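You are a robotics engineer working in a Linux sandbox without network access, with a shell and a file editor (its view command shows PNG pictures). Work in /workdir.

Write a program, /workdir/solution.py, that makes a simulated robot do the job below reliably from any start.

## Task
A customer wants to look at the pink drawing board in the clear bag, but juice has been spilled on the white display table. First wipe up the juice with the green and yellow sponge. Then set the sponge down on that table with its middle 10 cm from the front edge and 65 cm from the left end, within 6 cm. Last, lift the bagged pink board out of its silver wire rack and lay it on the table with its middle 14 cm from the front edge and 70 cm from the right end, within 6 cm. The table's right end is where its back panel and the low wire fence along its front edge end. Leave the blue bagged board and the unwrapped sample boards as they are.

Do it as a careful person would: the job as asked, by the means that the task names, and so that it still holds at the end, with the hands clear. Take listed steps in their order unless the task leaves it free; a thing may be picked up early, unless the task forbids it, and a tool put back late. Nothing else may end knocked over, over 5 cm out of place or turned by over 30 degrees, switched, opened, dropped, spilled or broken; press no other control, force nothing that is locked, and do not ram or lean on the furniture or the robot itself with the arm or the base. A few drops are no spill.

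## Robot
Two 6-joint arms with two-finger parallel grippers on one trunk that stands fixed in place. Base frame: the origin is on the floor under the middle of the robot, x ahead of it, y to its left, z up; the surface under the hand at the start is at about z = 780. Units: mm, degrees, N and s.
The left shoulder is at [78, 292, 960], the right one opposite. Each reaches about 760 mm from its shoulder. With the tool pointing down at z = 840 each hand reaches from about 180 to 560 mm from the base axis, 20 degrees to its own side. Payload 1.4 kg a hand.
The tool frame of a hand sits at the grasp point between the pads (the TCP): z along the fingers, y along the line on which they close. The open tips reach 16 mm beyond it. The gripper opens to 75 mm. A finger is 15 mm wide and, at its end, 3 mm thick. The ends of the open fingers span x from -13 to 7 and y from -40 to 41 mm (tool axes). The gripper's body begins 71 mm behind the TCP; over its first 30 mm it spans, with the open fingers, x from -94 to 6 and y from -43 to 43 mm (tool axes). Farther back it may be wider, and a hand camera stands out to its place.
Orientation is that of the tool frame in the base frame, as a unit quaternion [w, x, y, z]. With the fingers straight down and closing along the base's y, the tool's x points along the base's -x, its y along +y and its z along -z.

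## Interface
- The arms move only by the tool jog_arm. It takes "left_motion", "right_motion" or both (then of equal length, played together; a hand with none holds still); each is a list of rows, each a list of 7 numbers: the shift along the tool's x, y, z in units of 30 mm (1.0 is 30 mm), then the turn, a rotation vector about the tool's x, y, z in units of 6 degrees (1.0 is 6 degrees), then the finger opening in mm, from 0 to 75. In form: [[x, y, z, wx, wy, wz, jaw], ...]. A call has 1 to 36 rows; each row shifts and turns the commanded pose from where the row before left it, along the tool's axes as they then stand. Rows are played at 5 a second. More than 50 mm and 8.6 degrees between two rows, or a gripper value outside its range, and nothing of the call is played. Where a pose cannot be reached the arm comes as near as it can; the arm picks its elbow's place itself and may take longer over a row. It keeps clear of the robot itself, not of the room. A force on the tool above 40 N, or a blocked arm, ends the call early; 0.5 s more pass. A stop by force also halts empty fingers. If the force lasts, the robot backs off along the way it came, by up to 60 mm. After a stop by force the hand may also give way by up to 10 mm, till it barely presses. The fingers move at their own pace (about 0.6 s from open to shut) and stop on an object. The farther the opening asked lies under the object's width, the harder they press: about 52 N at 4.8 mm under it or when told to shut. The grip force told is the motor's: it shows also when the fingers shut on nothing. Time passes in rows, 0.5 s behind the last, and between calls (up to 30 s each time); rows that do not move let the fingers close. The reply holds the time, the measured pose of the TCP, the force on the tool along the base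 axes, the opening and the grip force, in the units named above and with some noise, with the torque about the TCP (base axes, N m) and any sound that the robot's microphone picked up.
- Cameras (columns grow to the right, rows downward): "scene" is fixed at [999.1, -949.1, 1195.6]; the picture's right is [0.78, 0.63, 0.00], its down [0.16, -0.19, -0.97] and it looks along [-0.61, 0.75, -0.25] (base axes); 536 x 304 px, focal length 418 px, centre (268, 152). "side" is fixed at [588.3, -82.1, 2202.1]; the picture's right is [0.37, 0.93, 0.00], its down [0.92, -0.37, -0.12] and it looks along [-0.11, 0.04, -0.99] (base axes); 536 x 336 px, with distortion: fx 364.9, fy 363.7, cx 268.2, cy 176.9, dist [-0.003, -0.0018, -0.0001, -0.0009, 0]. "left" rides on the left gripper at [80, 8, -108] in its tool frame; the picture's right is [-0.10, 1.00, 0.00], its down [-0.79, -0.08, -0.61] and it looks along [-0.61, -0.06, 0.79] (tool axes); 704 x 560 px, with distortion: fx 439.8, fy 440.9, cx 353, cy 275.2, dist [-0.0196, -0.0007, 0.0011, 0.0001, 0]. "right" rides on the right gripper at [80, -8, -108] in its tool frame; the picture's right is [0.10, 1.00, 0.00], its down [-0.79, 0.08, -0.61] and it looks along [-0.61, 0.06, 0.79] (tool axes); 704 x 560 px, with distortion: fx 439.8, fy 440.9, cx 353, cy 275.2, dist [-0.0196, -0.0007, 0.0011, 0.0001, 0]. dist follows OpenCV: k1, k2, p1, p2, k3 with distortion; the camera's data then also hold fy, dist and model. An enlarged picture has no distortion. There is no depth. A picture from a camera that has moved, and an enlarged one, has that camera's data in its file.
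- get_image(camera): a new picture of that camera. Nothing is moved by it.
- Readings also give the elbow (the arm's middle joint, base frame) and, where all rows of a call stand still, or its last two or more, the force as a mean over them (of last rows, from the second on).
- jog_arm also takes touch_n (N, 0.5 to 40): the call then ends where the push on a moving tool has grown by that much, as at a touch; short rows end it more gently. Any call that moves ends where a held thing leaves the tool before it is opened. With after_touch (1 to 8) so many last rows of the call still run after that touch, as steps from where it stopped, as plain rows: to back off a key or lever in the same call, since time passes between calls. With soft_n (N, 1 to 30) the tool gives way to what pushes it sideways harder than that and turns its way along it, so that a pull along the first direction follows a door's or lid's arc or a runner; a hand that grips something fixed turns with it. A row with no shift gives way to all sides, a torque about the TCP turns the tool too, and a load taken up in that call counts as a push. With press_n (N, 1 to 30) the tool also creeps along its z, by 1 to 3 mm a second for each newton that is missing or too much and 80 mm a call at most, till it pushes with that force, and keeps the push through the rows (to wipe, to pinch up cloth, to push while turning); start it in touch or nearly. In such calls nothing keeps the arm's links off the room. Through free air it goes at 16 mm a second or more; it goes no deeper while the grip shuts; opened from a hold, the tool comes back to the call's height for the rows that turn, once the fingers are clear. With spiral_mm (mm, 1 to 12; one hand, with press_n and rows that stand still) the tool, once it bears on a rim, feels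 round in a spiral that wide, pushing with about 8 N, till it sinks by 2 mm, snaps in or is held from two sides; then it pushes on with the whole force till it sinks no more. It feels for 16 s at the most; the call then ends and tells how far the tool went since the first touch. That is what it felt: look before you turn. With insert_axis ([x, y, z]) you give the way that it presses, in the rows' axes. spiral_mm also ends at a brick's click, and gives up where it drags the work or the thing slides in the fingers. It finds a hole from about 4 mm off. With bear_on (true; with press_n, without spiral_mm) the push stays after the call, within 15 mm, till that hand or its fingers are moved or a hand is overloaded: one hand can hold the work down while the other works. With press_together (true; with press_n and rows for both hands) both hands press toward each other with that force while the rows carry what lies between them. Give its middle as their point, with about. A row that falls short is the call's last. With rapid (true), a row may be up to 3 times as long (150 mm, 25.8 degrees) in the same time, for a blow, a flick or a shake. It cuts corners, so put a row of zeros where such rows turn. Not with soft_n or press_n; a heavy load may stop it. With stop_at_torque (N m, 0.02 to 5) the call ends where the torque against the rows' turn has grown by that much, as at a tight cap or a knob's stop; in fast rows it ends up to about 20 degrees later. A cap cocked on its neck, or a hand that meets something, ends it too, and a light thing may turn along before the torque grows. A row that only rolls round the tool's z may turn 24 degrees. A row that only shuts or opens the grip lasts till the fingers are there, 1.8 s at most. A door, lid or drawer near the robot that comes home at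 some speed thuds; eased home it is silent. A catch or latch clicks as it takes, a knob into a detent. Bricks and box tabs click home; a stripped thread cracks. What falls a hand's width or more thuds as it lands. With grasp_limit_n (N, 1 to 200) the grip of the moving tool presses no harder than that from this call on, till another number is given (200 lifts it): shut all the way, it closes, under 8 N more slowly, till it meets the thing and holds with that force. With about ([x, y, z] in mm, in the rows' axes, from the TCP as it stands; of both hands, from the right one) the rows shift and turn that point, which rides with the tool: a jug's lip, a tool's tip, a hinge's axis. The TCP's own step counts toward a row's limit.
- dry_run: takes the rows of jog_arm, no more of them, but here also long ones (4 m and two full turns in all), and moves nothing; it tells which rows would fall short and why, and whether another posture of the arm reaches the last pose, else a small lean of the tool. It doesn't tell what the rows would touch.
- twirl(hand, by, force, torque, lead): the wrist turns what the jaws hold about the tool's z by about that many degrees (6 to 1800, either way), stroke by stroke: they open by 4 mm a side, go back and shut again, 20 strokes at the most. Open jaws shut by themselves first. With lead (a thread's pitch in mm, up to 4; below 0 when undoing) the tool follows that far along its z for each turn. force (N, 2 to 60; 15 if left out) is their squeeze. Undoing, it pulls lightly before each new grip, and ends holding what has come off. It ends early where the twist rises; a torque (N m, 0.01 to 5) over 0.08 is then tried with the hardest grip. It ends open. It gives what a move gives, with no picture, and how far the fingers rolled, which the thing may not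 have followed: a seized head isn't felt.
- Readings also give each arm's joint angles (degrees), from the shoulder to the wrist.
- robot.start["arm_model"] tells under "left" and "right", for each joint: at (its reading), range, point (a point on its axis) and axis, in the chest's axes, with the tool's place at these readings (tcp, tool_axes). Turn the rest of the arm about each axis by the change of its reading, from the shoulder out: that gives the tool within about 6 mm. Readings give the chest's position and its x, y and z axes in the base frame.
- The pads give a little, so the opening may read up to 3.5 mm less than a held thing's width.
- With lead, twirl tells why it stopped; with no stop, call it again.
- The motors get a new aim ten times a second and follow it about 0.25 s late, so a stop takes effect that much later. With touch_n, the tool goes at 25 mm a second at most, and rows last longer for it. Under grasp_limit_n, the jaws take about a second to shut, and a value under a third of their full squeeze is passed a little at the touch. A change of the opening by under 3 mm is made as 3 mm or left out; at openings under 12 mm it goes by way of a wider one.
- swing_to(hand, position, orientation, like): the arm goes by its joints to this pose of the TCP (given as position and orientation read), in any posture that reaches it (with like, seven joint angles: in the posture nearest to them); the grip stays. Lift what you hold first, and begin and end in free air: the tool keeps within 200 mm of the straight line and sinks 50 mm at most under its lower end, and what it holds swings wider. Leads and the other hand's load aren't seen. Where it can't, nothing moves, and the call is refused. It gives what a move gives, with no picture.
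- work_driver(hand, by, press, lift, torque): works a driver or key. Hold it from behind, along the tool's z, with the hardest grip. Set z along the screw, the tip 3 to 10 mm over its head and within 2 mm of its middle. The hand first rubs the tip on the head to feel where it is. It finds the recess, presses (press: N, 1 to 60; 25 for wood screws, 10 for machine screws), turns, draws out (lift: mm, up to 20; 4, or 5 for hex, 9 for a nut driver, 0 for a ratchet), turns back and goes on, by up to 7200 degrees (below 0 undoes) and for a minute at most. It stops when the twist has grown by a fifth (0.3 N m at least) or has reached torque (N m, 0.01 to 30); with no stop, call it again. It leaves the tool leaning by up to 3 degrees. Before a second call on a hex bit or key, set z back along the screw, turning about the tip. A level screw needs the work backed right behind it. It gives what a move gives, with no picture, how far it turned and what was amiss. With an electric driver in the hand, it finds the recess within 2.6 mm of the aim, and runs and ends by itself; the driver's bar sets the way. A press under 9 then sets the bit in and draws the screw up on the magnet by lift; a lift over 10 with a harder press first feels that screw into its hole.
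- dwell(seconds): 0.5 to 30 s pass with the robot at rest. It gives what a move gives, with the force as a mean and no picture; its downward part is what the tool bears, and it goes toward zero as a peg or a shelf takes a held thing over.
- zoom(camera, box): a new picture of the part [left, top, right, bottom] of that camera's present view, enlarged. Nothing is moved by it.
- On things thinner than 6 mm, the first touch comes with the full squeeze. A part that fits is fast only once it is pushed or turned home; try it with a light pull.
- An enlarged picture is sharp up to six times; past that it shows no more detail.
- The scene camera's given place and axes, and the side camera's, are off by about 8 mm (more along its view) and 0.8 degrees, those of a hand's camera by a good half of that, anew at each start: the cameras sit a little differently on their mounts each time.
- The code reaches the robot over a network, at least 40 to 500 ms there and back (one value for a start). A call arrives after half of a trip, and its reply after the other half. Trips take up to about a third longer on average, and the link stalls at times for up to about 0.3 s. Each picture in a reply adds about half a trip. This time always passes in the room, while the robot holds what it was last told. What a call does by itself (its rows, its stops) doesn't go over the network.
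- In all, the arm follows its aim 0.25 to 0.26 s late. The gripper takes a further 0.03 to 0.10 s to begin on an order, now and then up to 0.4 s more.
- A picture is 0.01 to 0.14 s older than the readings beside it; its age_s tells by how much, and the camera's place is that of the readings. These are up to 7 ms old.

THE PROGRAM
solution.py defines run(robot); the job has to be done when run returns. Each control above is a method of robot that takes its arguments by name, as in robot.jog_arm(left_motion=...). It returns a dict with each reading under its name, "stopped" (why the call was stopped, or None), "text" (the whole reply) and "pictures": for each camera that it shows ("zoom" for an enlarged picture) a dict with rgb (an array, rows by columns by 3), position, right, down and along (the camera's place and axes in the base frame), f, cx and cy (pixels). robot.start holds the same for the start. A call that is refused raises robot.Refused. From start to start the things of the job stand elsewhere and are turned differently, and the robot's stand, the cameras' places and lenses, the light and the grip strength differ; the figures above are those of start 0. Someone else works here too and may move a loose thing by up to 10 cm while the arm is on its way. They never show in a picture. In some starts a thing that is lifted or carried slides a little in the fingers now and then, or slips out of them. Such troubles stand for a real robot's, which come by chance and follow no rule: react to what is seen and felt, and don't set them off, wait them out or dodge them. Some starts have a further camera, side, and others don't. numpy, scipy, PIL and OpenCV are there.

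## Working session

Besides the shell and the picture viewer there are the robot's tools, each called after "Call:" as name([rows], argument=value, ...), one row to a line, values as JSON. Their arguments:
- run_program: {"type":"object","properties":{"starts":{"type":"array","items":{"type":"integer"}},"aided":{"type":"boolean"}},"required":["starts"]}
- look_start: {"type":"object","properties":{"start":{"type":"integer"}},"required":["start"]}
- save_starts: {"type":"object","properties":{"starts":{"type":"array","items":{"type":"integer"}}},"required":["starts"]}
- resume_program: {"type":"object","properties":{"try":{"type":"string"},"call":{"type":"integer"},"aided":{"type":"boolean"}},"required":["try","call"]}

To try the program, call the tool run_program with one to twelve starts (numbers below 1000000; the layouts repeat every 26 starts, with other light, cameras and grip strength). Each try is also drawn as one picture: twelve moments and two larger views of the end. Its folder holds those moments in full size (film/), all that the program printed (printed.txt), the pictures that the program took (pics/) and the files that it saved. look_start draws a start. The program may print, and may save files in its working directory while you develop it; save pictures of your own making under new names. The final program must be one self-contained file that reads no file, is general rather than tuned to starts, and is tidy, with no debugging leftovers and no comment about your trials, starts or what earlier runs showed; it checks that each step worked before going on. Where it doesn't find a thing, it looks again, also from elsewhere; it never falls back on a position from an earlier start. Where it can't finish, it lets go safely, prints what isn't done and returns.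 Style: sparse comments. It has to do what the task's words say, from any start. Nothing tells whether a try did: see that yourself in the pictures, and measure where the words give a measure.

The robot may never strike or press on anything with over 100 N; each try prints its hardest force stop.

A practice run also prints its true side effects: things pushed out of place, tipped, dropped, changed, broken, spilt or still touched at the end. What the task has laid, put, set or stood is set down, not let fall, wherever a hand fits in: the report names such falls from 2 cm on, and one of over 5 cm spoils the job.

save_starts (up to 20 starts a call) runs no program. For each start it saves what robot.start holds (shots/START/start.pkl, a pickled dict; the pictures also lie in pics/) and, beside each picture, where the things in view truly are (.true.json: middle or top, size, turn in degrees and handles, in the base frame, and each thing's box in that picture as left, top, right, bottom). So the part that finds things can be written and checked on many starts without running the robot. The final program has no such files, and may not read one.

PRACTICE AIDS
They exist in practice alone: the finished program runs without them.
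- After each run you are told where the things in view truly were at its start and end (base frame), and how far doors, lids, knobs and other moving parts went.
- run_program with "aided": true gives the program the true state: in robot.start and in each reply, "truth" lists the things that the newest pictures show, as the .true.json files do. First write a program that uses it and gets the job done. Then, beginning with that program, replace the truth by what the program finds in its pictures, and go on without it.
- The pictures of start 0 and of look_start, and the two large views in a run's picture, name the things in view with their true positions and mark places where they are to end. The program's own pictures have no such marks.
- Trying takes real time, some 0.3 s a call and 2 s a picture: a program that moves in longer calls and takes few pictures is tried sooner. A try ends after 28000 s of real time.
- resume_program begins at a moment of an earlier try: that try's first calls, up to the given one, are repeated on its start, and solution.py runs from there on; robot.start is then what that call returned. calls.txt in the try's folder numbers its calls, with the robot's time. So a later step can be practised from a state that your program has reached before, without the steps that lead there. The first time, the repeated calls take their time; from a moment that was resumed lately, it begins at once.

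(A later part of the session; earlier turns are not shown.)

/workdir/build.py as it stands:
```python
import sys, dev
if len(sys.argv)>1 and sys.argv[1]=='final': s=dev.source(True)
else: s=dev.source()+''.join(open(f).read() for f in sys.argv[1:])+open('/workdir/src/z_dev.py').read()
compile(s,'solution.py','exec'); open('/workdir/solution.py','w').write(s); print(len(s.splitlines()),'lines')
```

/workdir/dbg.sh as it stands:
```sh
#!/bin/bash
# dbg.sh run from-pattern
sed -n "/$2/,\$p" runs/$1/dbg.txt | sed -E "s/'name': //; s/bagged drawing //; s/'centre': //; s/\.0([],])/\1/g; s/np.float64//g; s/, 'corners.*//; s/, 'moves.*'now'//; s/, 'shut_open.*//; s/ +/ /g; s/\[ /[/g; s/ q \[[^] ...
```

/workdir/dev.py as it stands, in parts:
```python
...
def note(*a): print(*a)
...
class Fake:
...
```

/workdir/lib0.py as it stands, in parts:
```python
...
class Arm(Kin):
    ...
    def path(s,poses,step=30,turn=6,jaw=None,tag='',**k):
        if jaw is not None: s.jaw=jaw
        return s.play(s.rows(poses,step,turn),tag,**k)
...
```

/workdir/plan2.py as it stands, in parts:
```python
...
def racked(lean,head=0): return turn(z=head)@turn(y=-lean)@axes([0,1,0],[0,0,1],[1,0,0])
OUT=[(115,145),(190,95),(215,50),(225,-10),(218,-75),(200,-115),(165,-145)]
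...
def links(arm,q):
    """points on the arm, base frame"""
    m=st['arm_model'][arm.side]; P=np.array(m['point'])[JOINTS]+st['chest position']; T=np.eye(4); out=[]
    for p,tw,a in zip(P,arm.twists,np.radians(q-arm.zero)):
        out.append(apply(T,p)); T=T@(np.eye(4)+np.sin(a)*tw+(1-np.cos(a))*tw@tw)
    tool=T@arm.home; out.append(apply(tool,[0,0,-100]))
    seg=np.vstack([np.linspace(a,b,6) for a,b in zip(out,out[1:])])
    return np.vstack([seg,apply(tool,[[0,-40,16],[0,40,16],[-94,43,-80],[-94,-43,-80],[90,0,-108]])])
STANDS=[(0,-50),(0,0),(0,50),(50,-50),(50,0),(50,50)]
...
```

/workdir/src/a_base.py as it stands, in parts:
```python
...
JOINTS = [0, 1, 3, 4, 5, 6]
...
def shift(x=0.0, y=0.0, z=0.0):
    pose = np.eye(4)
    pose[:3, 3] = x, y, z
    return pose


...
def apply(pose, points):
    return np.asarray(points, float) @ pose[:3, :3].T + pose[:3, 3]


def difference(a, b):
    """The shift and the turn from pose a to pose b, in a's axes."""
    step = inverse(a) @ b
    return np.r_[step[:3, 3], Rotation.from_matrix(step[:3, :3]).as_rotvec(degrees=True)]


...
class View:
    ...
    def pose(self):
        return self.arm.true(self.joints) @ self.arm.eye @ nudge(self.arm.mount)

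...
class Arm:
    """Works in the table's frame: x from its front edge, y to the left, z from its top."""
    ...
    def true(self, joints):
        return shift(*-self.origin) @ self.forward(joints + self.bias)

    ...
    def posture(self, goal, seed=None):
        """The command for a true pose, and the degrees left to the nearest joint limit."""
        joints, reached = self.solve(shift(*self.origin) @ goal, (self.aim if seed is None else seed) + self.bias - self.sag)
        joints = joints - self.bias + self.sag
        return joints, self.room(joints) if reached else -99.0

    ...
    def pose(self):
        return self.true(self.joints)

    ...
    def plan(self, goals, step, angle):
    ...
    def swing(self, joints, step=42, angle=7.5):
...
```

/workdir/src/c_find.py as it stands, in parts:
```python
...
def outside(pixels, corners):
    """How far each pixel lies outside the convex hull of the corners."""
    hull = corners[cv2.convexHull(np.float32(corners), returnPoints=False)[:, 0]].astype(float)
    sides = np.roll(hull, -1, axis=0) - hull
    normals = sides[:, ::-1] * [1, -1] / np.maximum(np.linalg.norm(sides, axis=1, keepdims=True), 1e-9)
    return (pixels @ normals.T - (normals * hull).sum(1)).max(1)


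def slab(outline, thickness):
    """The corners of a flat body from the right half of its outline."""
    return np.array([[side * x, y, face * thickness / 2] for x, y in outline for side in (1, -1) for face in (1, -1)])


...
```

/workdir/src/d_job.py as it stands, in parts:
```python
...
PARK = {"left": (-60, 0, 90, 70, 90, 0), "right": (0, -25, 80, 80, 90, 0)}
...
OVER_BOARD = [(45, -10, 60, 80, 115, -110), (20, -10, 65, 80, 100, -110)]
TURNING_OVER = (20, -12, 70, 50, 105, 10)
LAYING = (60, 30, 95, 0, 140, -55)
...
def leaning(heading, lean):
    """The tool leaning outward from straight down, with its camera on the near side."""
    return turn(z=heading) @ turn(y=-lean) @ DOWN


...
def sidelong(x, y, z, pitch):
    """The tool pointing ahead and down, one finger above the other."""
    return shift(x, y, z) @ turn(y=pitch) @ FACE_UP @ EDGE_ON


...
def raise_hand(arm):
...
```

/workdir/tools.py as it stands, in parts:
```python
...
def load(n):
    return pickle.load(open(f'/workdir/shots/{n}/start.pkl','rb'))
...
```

```bash
cd /workdir && ./dbg.sh 014_start9 "board \[" 200 | grep -v rack | sed -n '9,60p'; grep "right play" runs/014_start9/dbg.txt | tail -14 | sed -E 's/.* q (\[[^]]*\]).*/\1/'; cat > /tmp/p1.py <<'E'
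import sys; sys.path.insert(0,'/workdir')
from plan2 import *
print(R.limits.T)
for dx,dy in STANDS:
    R.origin=np.array([395+dx,dy,780.]); out=[]
    for x in (-20,-40,-60,-80,-100):
        q=np.array(LAYING,float)
        for pitch in range(60,-1,-1):
            q2,r=R.posture(sidelong(x,35,18,pitch),q)
            if r<1: break
            q=q2
        out.append((x,pitch+1,int(np.argmin(np.minimum(q2-R.limits[:,0],R.limits[:,1]-q2)))))
    print(dx,dy,out,q)
E
python /tmp/p1.py
```

```text
[76] truth {'board', [418, -372, 908], 'yaw': -90, 'tilt': 128, 'foot_top_z': [782, 1033]}
[77] right play 5 p [-46.9 -378.7 222.8] err [1. -0.4 -0.6 0.1 0.4 0.2] F [-0.3 -1.6 2.6] w 75.0 
[78] right play 3 {'grasp_limit_n': 200} p [-46.5 -378.9 222.5] err [0.8 -0.3 -0.1 0.2 0.1 0.2] F [-1.8 -0.3 1. ] w 35.4 
[79] right play 6 p [-40.2 -369. 265.6] err [0.8 -30. 8.8 6.9 -0.1 1.1] F [-2.5 0.2 -8.8] w 35.4 
[80] truth {'board', [420, -363, 948], 'yaw': -91, 'tilt': 126, 'foot_top_z': [818, 1077]}
[81] right play 7 p [-34.1 -345.4 364.2] err [-0.6 -29.3 10.4 7.4 0.1 1.4] F [-0.5 -1.5 -3.4] w 35.4 
[82] truth {'board', [428, -339, 1049], 'yaw': -91, 'tilt': 129, 'foot_top_z': [921, 1177]}
[83] right play 5 p [-54.1 -327. 421.3] err [-2.2 -35.7 10.1 9. -0.1 2. ] F [0.8 0.8 -3.5] w 35.4 
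[84] truth {'board', [428, -319, 1126], 'yaw': -91, 'tilt': 143, 'foot_top_z': [1019, 1233]}
[85] right play 18 p [5.1 -213.3 454.1] err [47.2 -5.6 3.6 1. 10.4 -2.8] F [-3.5 -3.4 -13.8] w 35.4 
[86] truth {'board', [485, -211, 1156], 'yaw': -2, 'tilt': 92, 'foot_top_z': [885, 1428]}
[87] right play 20 p [-15.1 92.2 206.4] err [-5.9 30.2 6.6 -6.3 -2.7 -2. ] F [-0.9 -0.8 -2.7] w 35.4 
[88] left play 1 p [-45.5 162.1 514.9] err [-1. -1.3 2.9 -0. -0.3 -0. ] F [0.1 0.2 -0.6] w 74.6 
[89] board [93. 69.9 156.4] axes [-4.7 -56.9 5. ] [-26.3 -2.3 -50.9] misfit 2.7 score 0.76
[89] truth {'board', [487, 72, 931], 'yaw': 85, 'tilt': 26, 'foot_top_z': [831, 1031]}
[89] held [-0.9 4.3 -2.7 1.1 -9. 0.2]
[90] right play 7 p [-8.8 88.2 123.9] err [-1. 15.1 -0. -2.7 -0.8 -0.3] F [0.6 1.6 -2.4] w 35.4 
[91] right play 6 p [-12.2 90.8 93.3] err [-3.9 -2. -1.8 -0.3 -0.9 0.4] F [-0.3 0. 1.4] w 35.4 
[92] right play 3 {'grasp_limit_n': 4} p [-12.4 90.4 91.4] err [-3.4 -0.2 -1.6 -0.4 -0.8 0.3] F [-0.3 -0.4 0.8] w 35.5 
[93] right play 10 p [-26.3 83.8 28.2] err [2.6 -8.9 -5.5 1.9 1.3 -0.8] F [-2.5 -2.9 3.4] w 49.1 
[94] truth {'board', [493, 83, 800], 'yaw': 92, 'tilt': 1, 'foot_top_z': [780, 821]}
[95] right play 3 p [-26.6 86.6 22.4] err [0.2 -3.6 -2.8 0.5 0.1 -0.4] F [-1.2 -1.8 1. ] w 74.6 
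[96] right play 6 p [-60.5 84.1 29.1] err [3.7 6. 3.3 -0.1 0.6 -1.2] F [-0.1 1.6 -2.9] w 74.6 
[97] right play 3 p [-71.2 85.5 68.1] err [2.5 6.6 4.7 -0.2 1. -1.1] F [-1.4 -3.9 -2.5] w 74.6 
[98] left play 1 p [-45.5 162.1 514.9] err [-1. -1.3 2.9 -0. -0.3 -0. ] F [0.1 0.4 -0.2] w 74.6 
[99] board [94.1 79. 28.4] axes [2.1 -57.2 -1.3] [1.6 1.3 -57.3] misfit 1.5 score 0.95
[99] truth {'board', [492, 82, 798], 'yaw': 92, 'tilt': 0, 'foot_top_z': [780, 816]}
[99] truth {'header card', [475, 334, 794]: 0.9
[100] right play 3 {'grasp_limit_n': 20} p [-70.3 86.6 71. ] err [1.1 4.2 3.1 -0.2 0.8 -0.6] F [0.6 2.5 -1.5] w 0.0 
[101] right play 5 p [-76.6 77. 39.3] err [-3.3 -3.3 -5.3 -0.1 -0.9 0.1] F [0. 0.6 1.4] w 0.0 
[102] right play 1 p [-76.5 72.1 29.9] err [1.6 2. 2.4 -0.1 0.6 0. ] F [0.1 -2. 1.3] w 0.0 
[103] right play 1 p [-76.9 73.1 30.6] err [0.5 1.9 1.6 -0.1 0.3 -0.1] F [1.8 3.3 -0.1] w 0.0 
[104] right play 1 p [-76. 72.8 28.6] err [0.9 2.3 3.8 0.1 0.1 -0.2] F [1.3 3.7 -1.2] w 0.0 
[105] right play 9 p [-29.5 71.8 34.3] err [1.8 5.1 -5.2 -0.5 0.1 -0.4] F [-4.9 -6.5 2.7] w 0.0 
[106] left play 1 p [-45.5 162.1 514.9] err [-1. -1.2 2.9 -0. -0.3 0.1] F [-0.3 0.2 -0.5] w 74.6 
[107] board [123.1 82.6 27.7] axes [3.7 -57.2 -1.4] [1.4 1.5 -57.3] misfit 1.5 score 0.93
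[107] truth {'board', [521, 85, 798], 'yaw': 93, 'tilt': 0, 'foot_top_z': [780, 816]}
[108] right play 2 p [-19.6 71.6 33.7] err [2. 4.7 -4.1 -0.6 0.2 -0.3] F [-4.3 -6. 0.9] w 0.0 
[109] left play 1 p [-45.5 162.1 514.9] err [-1. -1.2 2.9 -0. -0.3 0.1] F [-0. 0.5 -0.4] w 74.6 
[110] board [132.8 82.8 28.5] axes [4.1 -57.1 -1.8] [0.9 1.9 -57.3] misfit 1.4 score 0.9
[110] truth {'board', [531, 86, 798], 'yaw': 93, 'tilt': 0, 'foot_top_z': [780, 816]}
[111] right play 7 p [-47.7 74. 172. ] err [-0.3 3.9 6.9 -0.7 0.7 -0.7] F [-1. -2.4 -3.2] w 0.0 
[112] right play 14 p [15.6 -209.4 497.3] err [3.5 2.3 -0. 0. 0.3 -0.5] F [3.1 2.3 5.4] w 0.0 
[113] left play 1 p [-45.8 161.6 515.5] err [-1.2 -0.6 2.4 -0.1 -0.3 0.1] F [0. 0. -0.3] w 74.6 
[114] board [132.5 82.6 29.4] axes [4.2 -57.1 -2.1] [0.8 2.2 -57.3] misfit 1.6 score 0.9
[114] truth {'sponge', [499, 501, 796]
[114] truth {'board', [531, 86, 798], 'yaw': 93, 'tilt': 0, 'foot_top_z': [780, 816]}
[114] cpu 4.182908726
[ 68.5  45.  107.9 -34.6 143.1 -63.5]
[ 69.2  51.  104.9 -24.1 141.1 -51.8]
[ 69.   51.2 104.9 -24.  139.1 -51.2]
[ 68.5  42.9  98.5  10.1 122.7 -35.5]
[ 67.6  38.1  91.8  26.3 115.6 -32.4]
[ 67.5  37.9  91.4  26.6 115.5 -32.2]
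[ 68.5  45.1  86.6  32.3 119.2 -26.5]
[ 68.4  46.5  86.6  32.4 119.8 -25.9]
[ 68.5  46.4  86.6  32.3 119.8 -26. ]
[ 68.4  46.4  87.2  31.3 119.8 -26.4]
[ 62.8  48.6  81.6  31.7 117.8 -32.8]
[ 61.7  49.5  80.1  31.8 117.5 -33.9]
[ 65.   39.6  64.7  59.6 118.5 -30.3]
[ 20.8 -12.2  70.7  49.9 105.7   9.9]
[[-148.  -88.    2.  -88.    2. -118.]
 [ 173.  118.  175.   88.  178.  118.]]
0 -50 [(-20, 5, 3), (-40, 5, 3), (-60, 5, 3), (-80, 4, 3), (-100, 4, 3)] [ 78.1  61.7 129.  -81.9 167.5 -71.7]
0 0 [(-20, 1, 3), (-40, 2, 3), (-60, 2, 3), (-80, 2, 3), (-100, 2, 3)] [ 79.7  66.5 115.7 -81.2 169.5 -79.1]
0 50 [(-20, 1, 3), (-40, 1, 3), (-60, 1, 3), (-80, 1, 3), (-100, 1, 3)] [ 80.9  73.6  99.9 -83.5 170.9 -90. ]
50 -50 [(-20, 4, 3), (-40, 4, 3), (-60, 5, 3), (-80, 5, 3), (-100, 5, 3)] [ 70.   62.5 125.8 -83.9 159.4 -76.5]
50 0 [(-20, 1, 3), (-40, 1, 3), (-60, 1, 3), (-80, 1, 3), (-100, 2, 3)] [ 72.6  68.3 112.1 -83.7 162.5 -83.7]
50 50 [(-20, 1, 3), (-40, 1, 3), (-60, 1, 3), (-80, 1, 3), (-100, 1, 3)] [ 74.5  74.4  96.8 -81.2 164.5 -90. ]
```

```bash
cd /workdir && cat > exp/dry.py <<'E'


def run(robot):
    arm = Arm(robot, "right"); left = Arm(robot, "left")
    raise_hand(arm); raise_hand(left)
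    left.swing(OVER_BOARD[0]); arm.swing(TURNING_OVER)
    arm.origin = np.array([395, 0, 780.])
    arm.swing(arm.posture(sidelong(-30, 35, 150, 30), np.array(LAYING, float))[0])
    here = arm.target
    for dx, dy in ((0, -50), (0, 0), (0, 50), (50, -50), (50, 50)):
        for x in (-20, -50, -80, -110):
            goals = [sidelong(x + dx, 35 + dy, 18, p) for p in range(46, 0, -2)]
            poses = [here] + goals
            rows = [(difference(a, b) / [30, 30, 30, 6, 6, 6]).tolist() + [75.] for a, b in zip(poses, poses[1:])]
            r = robot.dry_run(right_motion=rows)
            note(dx, dy, x, r['text'][:330].replace('\n', ' '))
E
python build.py exp/dry.py
```

```text
922 lines
```

Call:
run_program(starts=[0], aided=true)

```text
start 0: the program ran to its end; ended at 24 s after 28 calls; force stops 0; side effects: sponge was laid on the spill, not wiped over it; picture: runs/015_start0/film.png
truly, at the start (base frame, mm): sponge middle [493.0, 415.0, 796.0]; display table front top [535.0, 400.0, 780.0], turned -90.0 degrees; bagged drawing board middle [418.0, -422.0, 908.0], turned -90.0 degrees; three-hoop board rack middle [583.0, -466.0, 864.0], turned -90.0 degrees; header card middle [421.0, -674.0, 922.0], turned to 14.2 degrees (shut 0.0, open 90.0); small gift box lid middle [770.0, -25.0, 848.0], turned -86.0 degrees; small gift box middle [770.0, -25.0, 819.0], turned -86.0 degrees; carded letter set middle [406.0, -108.0, 524.0], turned -90.0 degrees; carded letter set middle [393.0, -104.0, 524.0], turned -90.0 degrees; carded letter set middle [381.0, -100.0, 524.0], turned -90.0 degrees; carded letter set middle [368.0, -108.0, 524.0], turned -90.0 degrees; carded blue doodle pad middle [480.0, -528.0, 527.0], turned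 -126.0 degrees; carded letter set middle [356.0, -104.0, 524.0], turned -90.0 degrees; carded blue doodle pad middle [411.0, -514.0, 527.0], turned -126.0 degrees; carded letter set middle [343.0, -100.0, 524.0], turned -90.0 degrees
truly, at the end (base frame, mm): sponge middle [493.0, 415.0, 796.0]; display table front top [535.0, 400.0, 780.0], turned -90.0 degrees; bagged drawing board middle [418.0, -422.0, 908.0], turned -90.0 degrees; small gift box lid middle [770.0, -25.0, 848.0], turned -86.0 degrees; small gift box middle [770.0, -25.0, 819.0], turned -86.0 degrees; leaf picture middle [374.0, 210.0, 534.0], turned -90.0 degrees; leaf picture middle [359.0, 215.0, 534.0], turned -90.0 degrees; leaf picture middle [405.0, 215.0, 534.0], turned -90.0 degrees; leaf picture middle [343.0, 220.0, 534.0], turned -90.0 degrees; leaf picture middle [390.0, 220.0, 534.0], turned -90.0 degrees; carded letter set middle [381.0, -100.0, 524.0], turned -90.0 degrees; carded letter set middle [343.0, -100.0, 524.0], turned -90.0 degrees; carded letter set middle [356.0, -104.0, 524.0], turned -90.0 degrees; carded letter set middle [393.0, -104.0, 524.0], turned -90.0 degrees; carded letter set middle [368.0, -108.0, 524.0], turned -90.0 degrees
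truly, parts that move: header card turns from 0 (shut) to 90 (open) degrees: 14.2 at the start, 14.2 to 14.2 on the way, 14.2 at the end
```

```bash
cd /workdir && tail -21 runs/015_start0/dbg.txt | cut -c1-330
```

```text
[9] 0 -50 -20 right hand would fall short: row 17, 18, 19, 20, 21, 22, 23 (row 17: the arm would meet the robot's body; short by 1.0 mm and 4.0 degrees; no clear posture reaches the last pose from here; it does with the tool turned by [-1.0, 21.0, -21.0] degrees about the base axes)
[10] 0 -50 -50 right hand would fall short: row 13, 14, 15, 16, 17, 18, 19, 20, 21, 22, 23 (row 13: the arm would meet the robot's body; short by 0.0 mm and 5.0 degrees; no clear posture reaches the last pose from here; it does with the tool turned by [-1.0, 21.0, -21.0] degrees about the base axes)
[11] 0 -50 -80 right hand would fall short: row 10, 11, 12, 13, 14, 15, 16, 17, 18, 19, 20, 21, 22, 23 (row 10: the arm would meet the robot's body; short by 0.0 mm and 4.0 degrees; no clear posture reaches the last pose from here; it does with the tool turned by [0.0, 30.0, 0.0] degrees about the base axes)
[12] 0 -50 -110 right hand would fall short: row 7, 8, 9, 10, 11, 12, 13, 14, 15, 16, 17, 18, 19, 20, 21, 22, 23 (row 7: the arm would meet the robot's body; short by 0.0 mm and 4.0 degrees; no clear posture reaches the last pose from here)
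[13] 0 0 -20 right hand would fall short: row 17, 18, 19, 20, 21, 22, 23 (row 17: the arm would meet the robot's body; short by 1.0 mm and 3.0 degrees; no clear posture reaches the last pose from here; it does with the tool turned by [0.0, 11.0, -11.0] degrees about the base axes)
[14] 0 0 -50 right hand would fall short: row 13, 14, 15, 16, 17, 18, 19, 20, 21, 22, 23 (row 13: the arm would meet the robot's body; short by 0.0 mm and 5.0 degrees; no clear posture reaches the last pose from here; it does with the tool turned by [-1.0, 21.0, -21.0] degrees about the base axes)
[15] 0 0 -80 right hand would fall short: row 10, 11, 12, 13, 14, 15, 16, 17, 18, 19, 20, 21, 22, 23 (row 10: the arm would meet the robot's body; short by 0.0 mm and 4.0 degrees; no clear posture reaches the last pose from here; it does with the tool turned by [0.0, 30.0, 0.0] degrees about the base axes)
[16] 0 0 -110 right hand would fall short: row 7, 8, 9, 10, 11, 12, 13, 14, 15, 16, 17, 18, 19, 20, 21, 22, 23 (row 7: the arm would meet the robot's body; short by 0.0 mm and 4.0 degrees; no clear posture reaches the last pose from here)
[17] 0 50 -20 right hand would fall short: row 18, 19, 20, 21, 22, 23 (row 18: the arm would meet the robot's body; short by 1.0 mm and 4.0 degrees; no clear posture reaches the last pose from here; it does with the tool turned by [0.0, 11.0, -11.0] degrees about the base axes)
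[18] 0 50 -50 right hand would fall short: row 13, 14, 15, 16, 17, 18, 19, 20, 21, 22, 23 (row 13: the arm would meet the robot's body; short by 0.0 mm and 5.0 degrees; no clear posture reaches the last pose from here; it does with the tool turned by [-1.0, 21.0, -21.0] degrees about the base axes)
[19] 0 50 -80 right hand would fall short: row 10, 11, 12, 13, 14, 15, 16, 17, 18, 19, 20, 21, 22, 23 (row 10: the arm would meet the robot's body; short by 0.0 mm and 4.0 degrees; no clear posture reaches the last pose from here; it does with the tool turned by [0.0, 30.0, 0.0] degrees about the base axes)
[20] 0 50 -110 right hand would fall short: row 7, 8, 9, 10, 11, 12, 13, 14, 15, 16, 17, 18, 19, 20, 21, 22, 23 (row 7: the arm would meet the robot's body; short by 0.0 mm and 4.0 degrees; no clear posture reaches the last pose from here)
[21] 50 -50 -20 every row is in reach
[22] 50 -50 -50 right hand would fall short: row 18, 19, 20, 21, 22, 23 (row 18: the arm would meet the robot's body; short by 0.0 mm and 4.0 degrees; no clear posture reaches the last pose from here; it does with the tool turned by [0.0, 0.0, -15.0] degrees about the base axes)
[23] 50 -50 -80 right hand would fall short: row 16, 17, 18, 19, 20, 21, 22, 23 (row 16: the arm would meet the robot's body; short by 0.0 mm and 3.0 degrees; no clear posture reaches the last pose from here; it does with the tool turned by [-1.0, 21.0, -21.0] degrees about the base axes)
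[24] 50 -50 -110 right hand would fall short: row 12, 13, 14, 15, 16, 17, 18, 19, 20, 21, 22, 23 (row 12: the arm would meet the robot's body; short by 0.0 mm and 5.0 degrees; no clear posture reaches the last pose from here; it does with the tool turned by [-1.0, 21.0, -21.0] degrees about the base axes)
[25] 50 50 -20 every row is in reach
[26] 50 50 -50 right hand would fall short: row 20, 21, 22, 23 (row 20: the arm would meet the robot's body; short by 0.0 mm and 5.0 degrees; no clear posture reaches the last pose from here; it does with the tool turned by [0.0, 0.0, -15.0] degrees about the base axes)
[27] 50 50 -80 right hand would fall short: row 17, 18, 19, 20, 21, 22, 23 (row 17: the arm would meet the robot's body; short by 1.0 mm and 3.0 degrees; no clear posture reaches the last pose from here; it does with the tool turned by [0.0, 11.0, -11.0] degrees about the base axes)
[28] 50 50 -110 right hand would fall short: row 12, 13, 14, 15, 16, 17, 18, 19, 20, 21, 22, 23 (row 12: the arm would meet the robot's body; short by 0.0 mm and 4.0 degrees; no clear posture reaches the last pose from here; it does with the tool turned by [-1.0, 21.0, -21.0] degrees about the base axes)
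[28] cpu 0.533307074
```

```bash
cd /workdir && cat > /tmp/p2.py <<'E'
import sys; sys.path.insert(0,'/workdir')
from plan2 import *
import glob
S={}
for f in sorted(glob.glob('/workdir/shots/*/start.pkl')):
    s=pickle.load(open(f,'rb')); S[int(f.split('/')[-2])]=s
for n in sorted(S):
    s=S[n]; print(n,np.round(s['right_position']),np.round(s['right_joint angles'])[JOINTS],np.round(s['left_position']))
E
python /tmp/p2.py; for s in 3 7 11; do grep unreach runs/014_start$s/dbg.txt; done; grep -h "held" runs/01[34]*/dbg.txt | grep -v lost | grep -v text | grep -v play
```

```text
0 [ 498. -299.  878.] [-0. 52. 53. 75. 90.  0.] [ 283.  180. 1017.]
1 [ 260.  -79. 1018.] [42. 13. 81. 86. 90. 42.] [ 232.  494. 1016.]
2 [ 268.  -42. 1017.] [46. 21. 72. 88. 90. 45.] [ 226.  499. 1016.]
3 [ 485. -197.  888.] [12. 51. 52. 76. 90. 12.] [ 310.  244. 1018.]
4 [ 262.  -74. 1018.] [42. 14. 80. 86. 90. 42.] [ 246.  479. 1017.]
5 [ 499. -297.  875.] [ 0. 52. 53. 74. 90. -0.] [ 221.  503. 1016.]
7 [ 486. -196.  888.] [12. 51. 52. 76. 90. 12.] [ 197.  521. 1018.]
8 [ 264.  -63. 1018.] [44. 17. 76. 87. 90. 44.] [ 228.  498. 1018.]
9 [ 486. -197.  886.] [12. 52. 52. 76. 90. 12.] [ 203.  509. 1018.]
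10 [ 263.  -69. 1019.] [43. 15. 78. 86. 90. 43.] [ 321.  231. 1018.]
11 [ 485. -196.  888.] [12. 51. 52. 76. 90. 12.] [ 195.  521. 1017.]
12 [ 486. -196.  888.] [12. 51. 52. 76. 90. 12.] [ 200.  517. 1019.]
14 [ 254. -102. 1019.] [40.  8. 87. 84. 90. 40.] [ 244.  482. 1016.]
15 [ 259.  -80. 1018.] [42. 14. 81. 86. 90. 42.] [ 229.  497. 1018.]
16 [ 266.  -60. 1018.] [44. 18. 75. 88. 90. 44.] [ 243.  485. 1017.]
17 [ 270.  -54. 1019.] [44. 18. 74. 87. 90. 44.] [ 220.  498. 1016.]
18 [ 499. -299.  878.] [ 0. 52. 53. 74. 90.  0.] [ 331.  255. 1018.]
19 [ 258.  -95. 1018.] [41. 10. 85. 85. 91. 40.] [ 240.  488. 1018.]
20 [ 237. -463. 1035.] [-36.   1.  91.  88.  90. -36.] [ 205.  517. 1017.]
21 [ 254. -100. 1018.] [40.  9. 86. 85. 90. 40.] [ 239.  484. 1017.]
23 [ 271.  -41. 1017.] [46. 21. 71. 87. 90. 45.] [ 334.  283. 1019.]
24 [ 255.  -96. 1019.] [40. 10. 85. 85. 90. 40.] [ 248.  480. 1017.]
25 [ 261.  -77. 1018.] [42. 14. 81. 86. 90. 42.] [ 232.  498. 1017.]
26 [ 265.  -66. 1018.] [43. 16. 77. 87. 90. 43.] [ 220.  509. 1017.]
27 [ 257.  -90. 1018.] [41. 11. 84. 85. 90. 41.] [ 232.  494. 1016.]
32 [ 484. -192.  888.] [13. 51. 52. 76. 89. 12.] [ 309.  292. 1018.]
[0] unreachable [ 504.9 -196.5  348.5] [15.  40.8 13.7 91.3 98.5 12.4] -99.0
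[0] unreachable [ 505.8 -196.1  348.1] [15.  39.7 16.2 90.  98.6 12.4] -99.0
[0] unreachable [ 505.1 -196.5  347.7] [15.  40.9 13.8 91.3 98.5 12.4] -99.0
[90] held [-4.2  2.4 -2.7  0.3  1.4 -0.5]
[93] held [ 1.7  5.  -5.8  1.  -4.4  1. ]
[157] held [-1.5  7.2 -6.3  2.7 -3.8 -1.2]
[90] held [-11.5   4.6  -5.7   1.8  -0.7   0.8]
[89] held [ 0.3  5.7 -8.1  1.1 -1.1 -0.5]
[120] held [ -5.8   5.   -2.6   0.3 -10.9  -0.2]
[89] held [-0.9  4.3 -2.7  1.1 -9.   0.2]
```

```bash
cd /workdir && cat > /tmp/p3.py <<'E'
import sys; sys.path.insert(0,'/workdir')
from plan2 import *
surf=np.array([[u,v,w] for u in np.arange(-225,226,15) for v in np.arange(-145,146,15) for w in(-18,18) if outside(np.array([[u,v]],float),slab(OUT,36)[:,:2])[0]<1])
for n in (0,3,32):
  s=pickle.load(open('/workdir/shots/%d/start.pkl'%n,'rb'))
  for w1,w2 in [((40,60,15),(20,240,35)),((30,60,15),(0,220,45)),((30,60,15),(10,220,50)),((30,60,20),(20,230,55))]:
    a=Arm(Fake(s),'right'); place=shift(*a.pose[:3,3])
    try: Q=a.plan([shift(x,0,z)@place@leaning(0,l) for x,z,l in(w1,w2)],30,6)
    except Trouble: print(n,w1,w2,'no'); continue
    room=min(a.room(q) for q in Q); Q+=list(np.linspace(Q[-1],np.r_[Q[-1][0],PARK['right'][1:]],20))
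    B=apply(shift(418,-422+(50 if n!=0 else 0),908)@racked(38),surf)
    d=[np.linalg.norm(links(a,q)[:,None]-B[None],axis=2).min() for q in Q]
    print(n,w1,w2,'room',round(room,1),'clear',np.round(d[::2]))
print('lanes')
for lean in (20,25,30,35):
  for head in (-5,-15,-25):
    out=[]
    for dx,dy in STANDS:
        Lf.origin=np.array([395+dx,dy,780.]); best=0
        for x in range(50,260,5):
            r=min(Lf.posture(shift(x,y,z)@leaning(head,lean),np.array([0,45,65,70,90,0.]))[1] for y in(60,150,250) for z in(3,55))
            if r<4: break
            best=x
        out.append(best)
    print(lean,head,out)
E
python /tmp/p3.py; grep -h "spill" runs/01[34]*/dbg.txt
```

```text
0 (40, 60, 15) (20, 240, 35) room 9.4 clear [ 32.  54.  68.  85. 114. 130. 142. 156. 165. 159. 154. 152. 152. 154. 158.]
0 (30, 60, 15) (0, 220, 45) room 15.9 clear [ 29.  46.  48.  58.  82.  89. 106. 124. 136. 132. 131. 134. 140. 149. 160.]
0 (30, 60, 15) (10, 220, 50) room 15.9 clear [ 29.  46.  47.  54.  72.  78.  93. 112. 133. 135. 133. 134. 139. 148. 160.]
0 (30, 60, 20) (20, 230, 55) room 17.8 clear [ 25.  31.  38.  46.  62.  74.  83.  98. 118. 139. 140. 137. 138. 144. 154.]
unreachable [ 504.9 -196.5  348.5] [15.  40.8 13.7 91.3 98.5 12.4] -99.0
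3 (40, 60, 15) (20, 240, 35) no
3 (30, 60, 15) (0, 220, 45) room 13.7 clear [ 26.  44.  58.  85. 107. 112. 126. 142. 136. 133. 134. 137. 142. 149. 159.]
3 (30, 60, 15) (10, 220, 50) room 13.7 clear [ 26.  44.  55.  78.  97. 102. 114. 130. 141. 137. 135. 137. 141. 149. 159.]
3 (30, 60, 20) (20, 230, 55) room 15.6 clear [ 21.  28.  37.  60.  86.  97. 104. 117. 133. 147. 142. 140. 141. 146. 154.]
unreachable [ 503.9 -191.9  347.6] [15.7 40.9 13.7 91.4 98.9 13. ] -99.0
32 (40, 60, 15) (20, 240, 35) no
32 (30, 60, 15) (0, 220, 45) room 13.9 clear [ 24.  43.  58.  86. 109. 114. 127. 141. 135. 133. 133. 136. 142. 149. 159.]
32 (30, 60, 15) (10, 220, 50) room 13.9 clear [ 24.  43.  55.  79.  99. 103. 115. 130. 140. 136. 134. 136. 141. 149. 159.]
32 (30, 60, 20) (20, 230, 55) room 15.8 clear [ 20.  26.  38.  60.  87.  99. 105. 118. 134. 147. 141. 139. 141. 146. 154.]
lanes
20 -5 [140, 170, 190, 90, 120, 140]
20 -15 [145, 170, 195, 95, 120, 145]
20 -25 [145, 175, 195, 95, 125, 145]
25 -5 [165, 195, 215, 115, 145, 165]
25 -15 [170, 195, 215, 120, 145, 165]
25 -25 [170, 195, 215, 120, 145, 165]
30 -5 [190, 215, 235, 140, 165, 185]
30 -15 [195, 220, 240, 145, 170, 190]
30 -25 [195, 220, 240, 145, 170, 190]
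35 -5 [210, 240, 255, 160, 190, 210]
35 -15 [220, 245, 255, 170, 195, 210]
35 -25 [220, 245, 255, 170, 195, 210]
[40] spill [ 80. 118.   0.] [152. 198.   0.]
[39] spill [80. 64.  0.] [152. 142.   0.]
[39] spill [ 80. 112.   0.] [152. 190.   0.]
[39] spill [ 84. 118.   0.] [150. 190.   0.]
[39] spill [80. 60.  0.] [152. 138.   0.]
[53] spill [ 82. 110.   0.] [152. 188.   0.]
[39] spill [ 82. 112.   0.] [152. 190.   0.]
[40] spill [ 80. 112.   0.] [152. 190.   0.]
[53] spill [ 80. 114.   0.] [150. 192.   0.]
[40] spill [ 80. 160.   0.] [152. 240.   0.]
```

```bash
cd /workdir && python - <<'E'
import json,glob
for n in list(range(28))+[32]:
    fs=glob.glob('shots/%d/pics/*.true.json'%n)
    T={}
    for f in fs:
        d=json.load(open(f)); d=d if isinstance(d,list) else d.get('things',d)
        for t in d: T[t['name']]=t
    if not T: continue
    tb=T.get('display table front'); dx=dy=None
    c=lambda t:t.get('centre',t.get('top'))
    if tb: dx=c(tb)[0]-535; dy=c(tb)[1]-400
    s=T.get('sponge'); b=T.get('bagged drawing board')
    f=lambda t:(c(t)[0]-395-(dx or 0),c(t)[1]-(dy or 0),t['yaw']) if t else None
    print(n,(dx,dy),'sponge',f(s),'board',f(b),'side' if any('side' in x for x in fs) else '')
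E
```

```text
Traceback (most recent call last):
  File "<stdin>", line 14, in <module>
  File "<stdin>", line 13, in <lambda>
KeyError: 'yaw'
```

```bash
cd /workdir && cat > /tmp/lay.py <<'E'
import json,glob
for n in list(range(28))+[32]:
    fs=glob.glob('shots/%d/pics/*.true.json'%n)
    T={}
    for f in fs:
        d=json.load(open(f)); d=d if isinstance(d,list) else d.get('things',d)
        for t in d: T[t['name']]=t
    if not T: continue
    tb=T.get('display table front'); dx=dy=None
    c=lambda t:t.get('centre',t.get('top'))
    if tb: dx=c(tb)[0]-535; dy=c(tb)[1]-400
    s=T.get('sponge'); b=T.get('bagged drawing board')
    f=lambda t:(int(c(t)[0]-395-(dx or 0)),int(c(t)[1]-(dy or 0)),t.get('yaw')) if t else None
    print(n,(dx,dy),'sponge',f(s),'board',f(b),'side' if any('side' in x for x in fs) else '')
E
python /tmp/lay.py; grep -h "sponge \[(" runs/014*/dbg.txt | sed -E 's/np.float64//g; s/array//g' | awk 'NR%4==1' | cut -c1-90 | head -14
```

```text
0 (0.0, 0.0) sponge (98, 415, None) board (23, -422, -90.0) side
1 (50.0, 0.0) sponge (33, 265, None) board (23, -422, -90.0) side
2 (50.0, 0.0) sponge (113, 373, None) board (23, -422, -90.0) side
3 (0.0, 50.0) sponge (40, 303, None) board (23, -422, -90.0) side
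4 (0.0, -50.0) sponge (77, 290, None) board (23, -422, -90.0) side
5 (0.0, 0.0) sponge (89, 380, None) board (23, -422, -90.0) side
7 (0.0, 50.0) sponge (81, 415, None) board (24, -430, -90.0) side
8 (0.0, 0.0) sponge (47, 285, None) board (23, -422, -90.0) side
9 (0.0, 50.0) sponge (41, 296, None) board (23, -422, -90.0) side
10 (0.0, 0.0) sponge (94, 256, None) board (23, -422, -90.0) side
11 (0.0, 50.0) sponge (43, 424, None) board (23, -422, -90.0) side
12 (0.0, 50.0) sponge (89, 366, None) board (23, -422, -90.0) side
14 (50.0, -50.0) sponge (61, 344, None) board (23, -422, -90.0) side
15 (0.0, 0.0) sponge (42, 287, None) board (23, -422, -90.0) side
16 (50.0, -50.0) sponge (100, 383, None) board (23, -422, -90.0) side
17 (0.0, 0.0) sponge (100, 359, None) board (23, -422, -90.0) side
18 (0.0, 0.0) sponge (67, 313, None) board (23, -422, -90.0) side
19 (0.0, -50.0) sponge (44, 381, None) board (23, -422, -90.0) side
20 (50.0, 50.0) sponge (41, 405, None) board (23, -422, -90.0) side
21 (50.0, -50.0) sponge (86, 391, None) board (23, -422, -90.0) side
23 (0.0, 50.0) sponge (69, 299, None) board (23, -422, -90.0) side
24 (0.0, -50.0) sponge (69, 283, None) board (23, -422, -90.0) side
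25 (0.0, 0.0) sponge (85, 266, None) board (23, -422, -90.0) side
26 (0.0, 0.0) sponge (98, 415, None) board (23, -422, -90.0) side
27 (50.0, 0.0) sponge (33, 265, None) board (23, -422, -90.0) side
32 (0.0, 50.0) sponge (40, 343, None) board (22, -427, -91.0) side
[41] sponge [((1.1), ([ 32.8, 264.3,  16. ]), 81, 60.0), ((2.9), ([ 19.7, 266.4,  30. ]), 
[59] sponge [((1.6), ([ 84.4, 224.9,  16. ]), 5, 60.0)]
[46] sponge [((1.1), ([ 91.8, 259.1,  16. ]), 2, 60.0)]
[46] sponge [((1.1), ([ 61.2, 291.1,  16. ]), 136, 60.0)]
[76] sponge [((0.8), ([124.2,  65.8,  16. ]), 12, 60.0)]
[92] sponge [((1.2), ([ 86.5, 215.6,  16. ]), 4, 60.0)]
[111] sponge [((1.0), ([ 81.5, 216.5,  16. ]), 3, 60.0)]
[48] sponge [((1.1), ([110.1, 373.3,  16. ]), 7, 60.0)]
[47] sponge [((1.2), ([ 87.4, 379.7,  16. ]), 165, 60.0)]
[60] sponge [((1.1), ([ 46.2, 288.2,  16. ]), 124, 60.0)]
[95] sponge [((1.0), ([113.1, 468.3,  16. ]), 176, 60.0), ((1.0), ([113.1, 468.3,  16. ]),
[68] sponge [((0.8), ([102. , 496.9,  16. ]), 174, 60.0), ((0.8), ([102. , 496.9,  16. ]),
```

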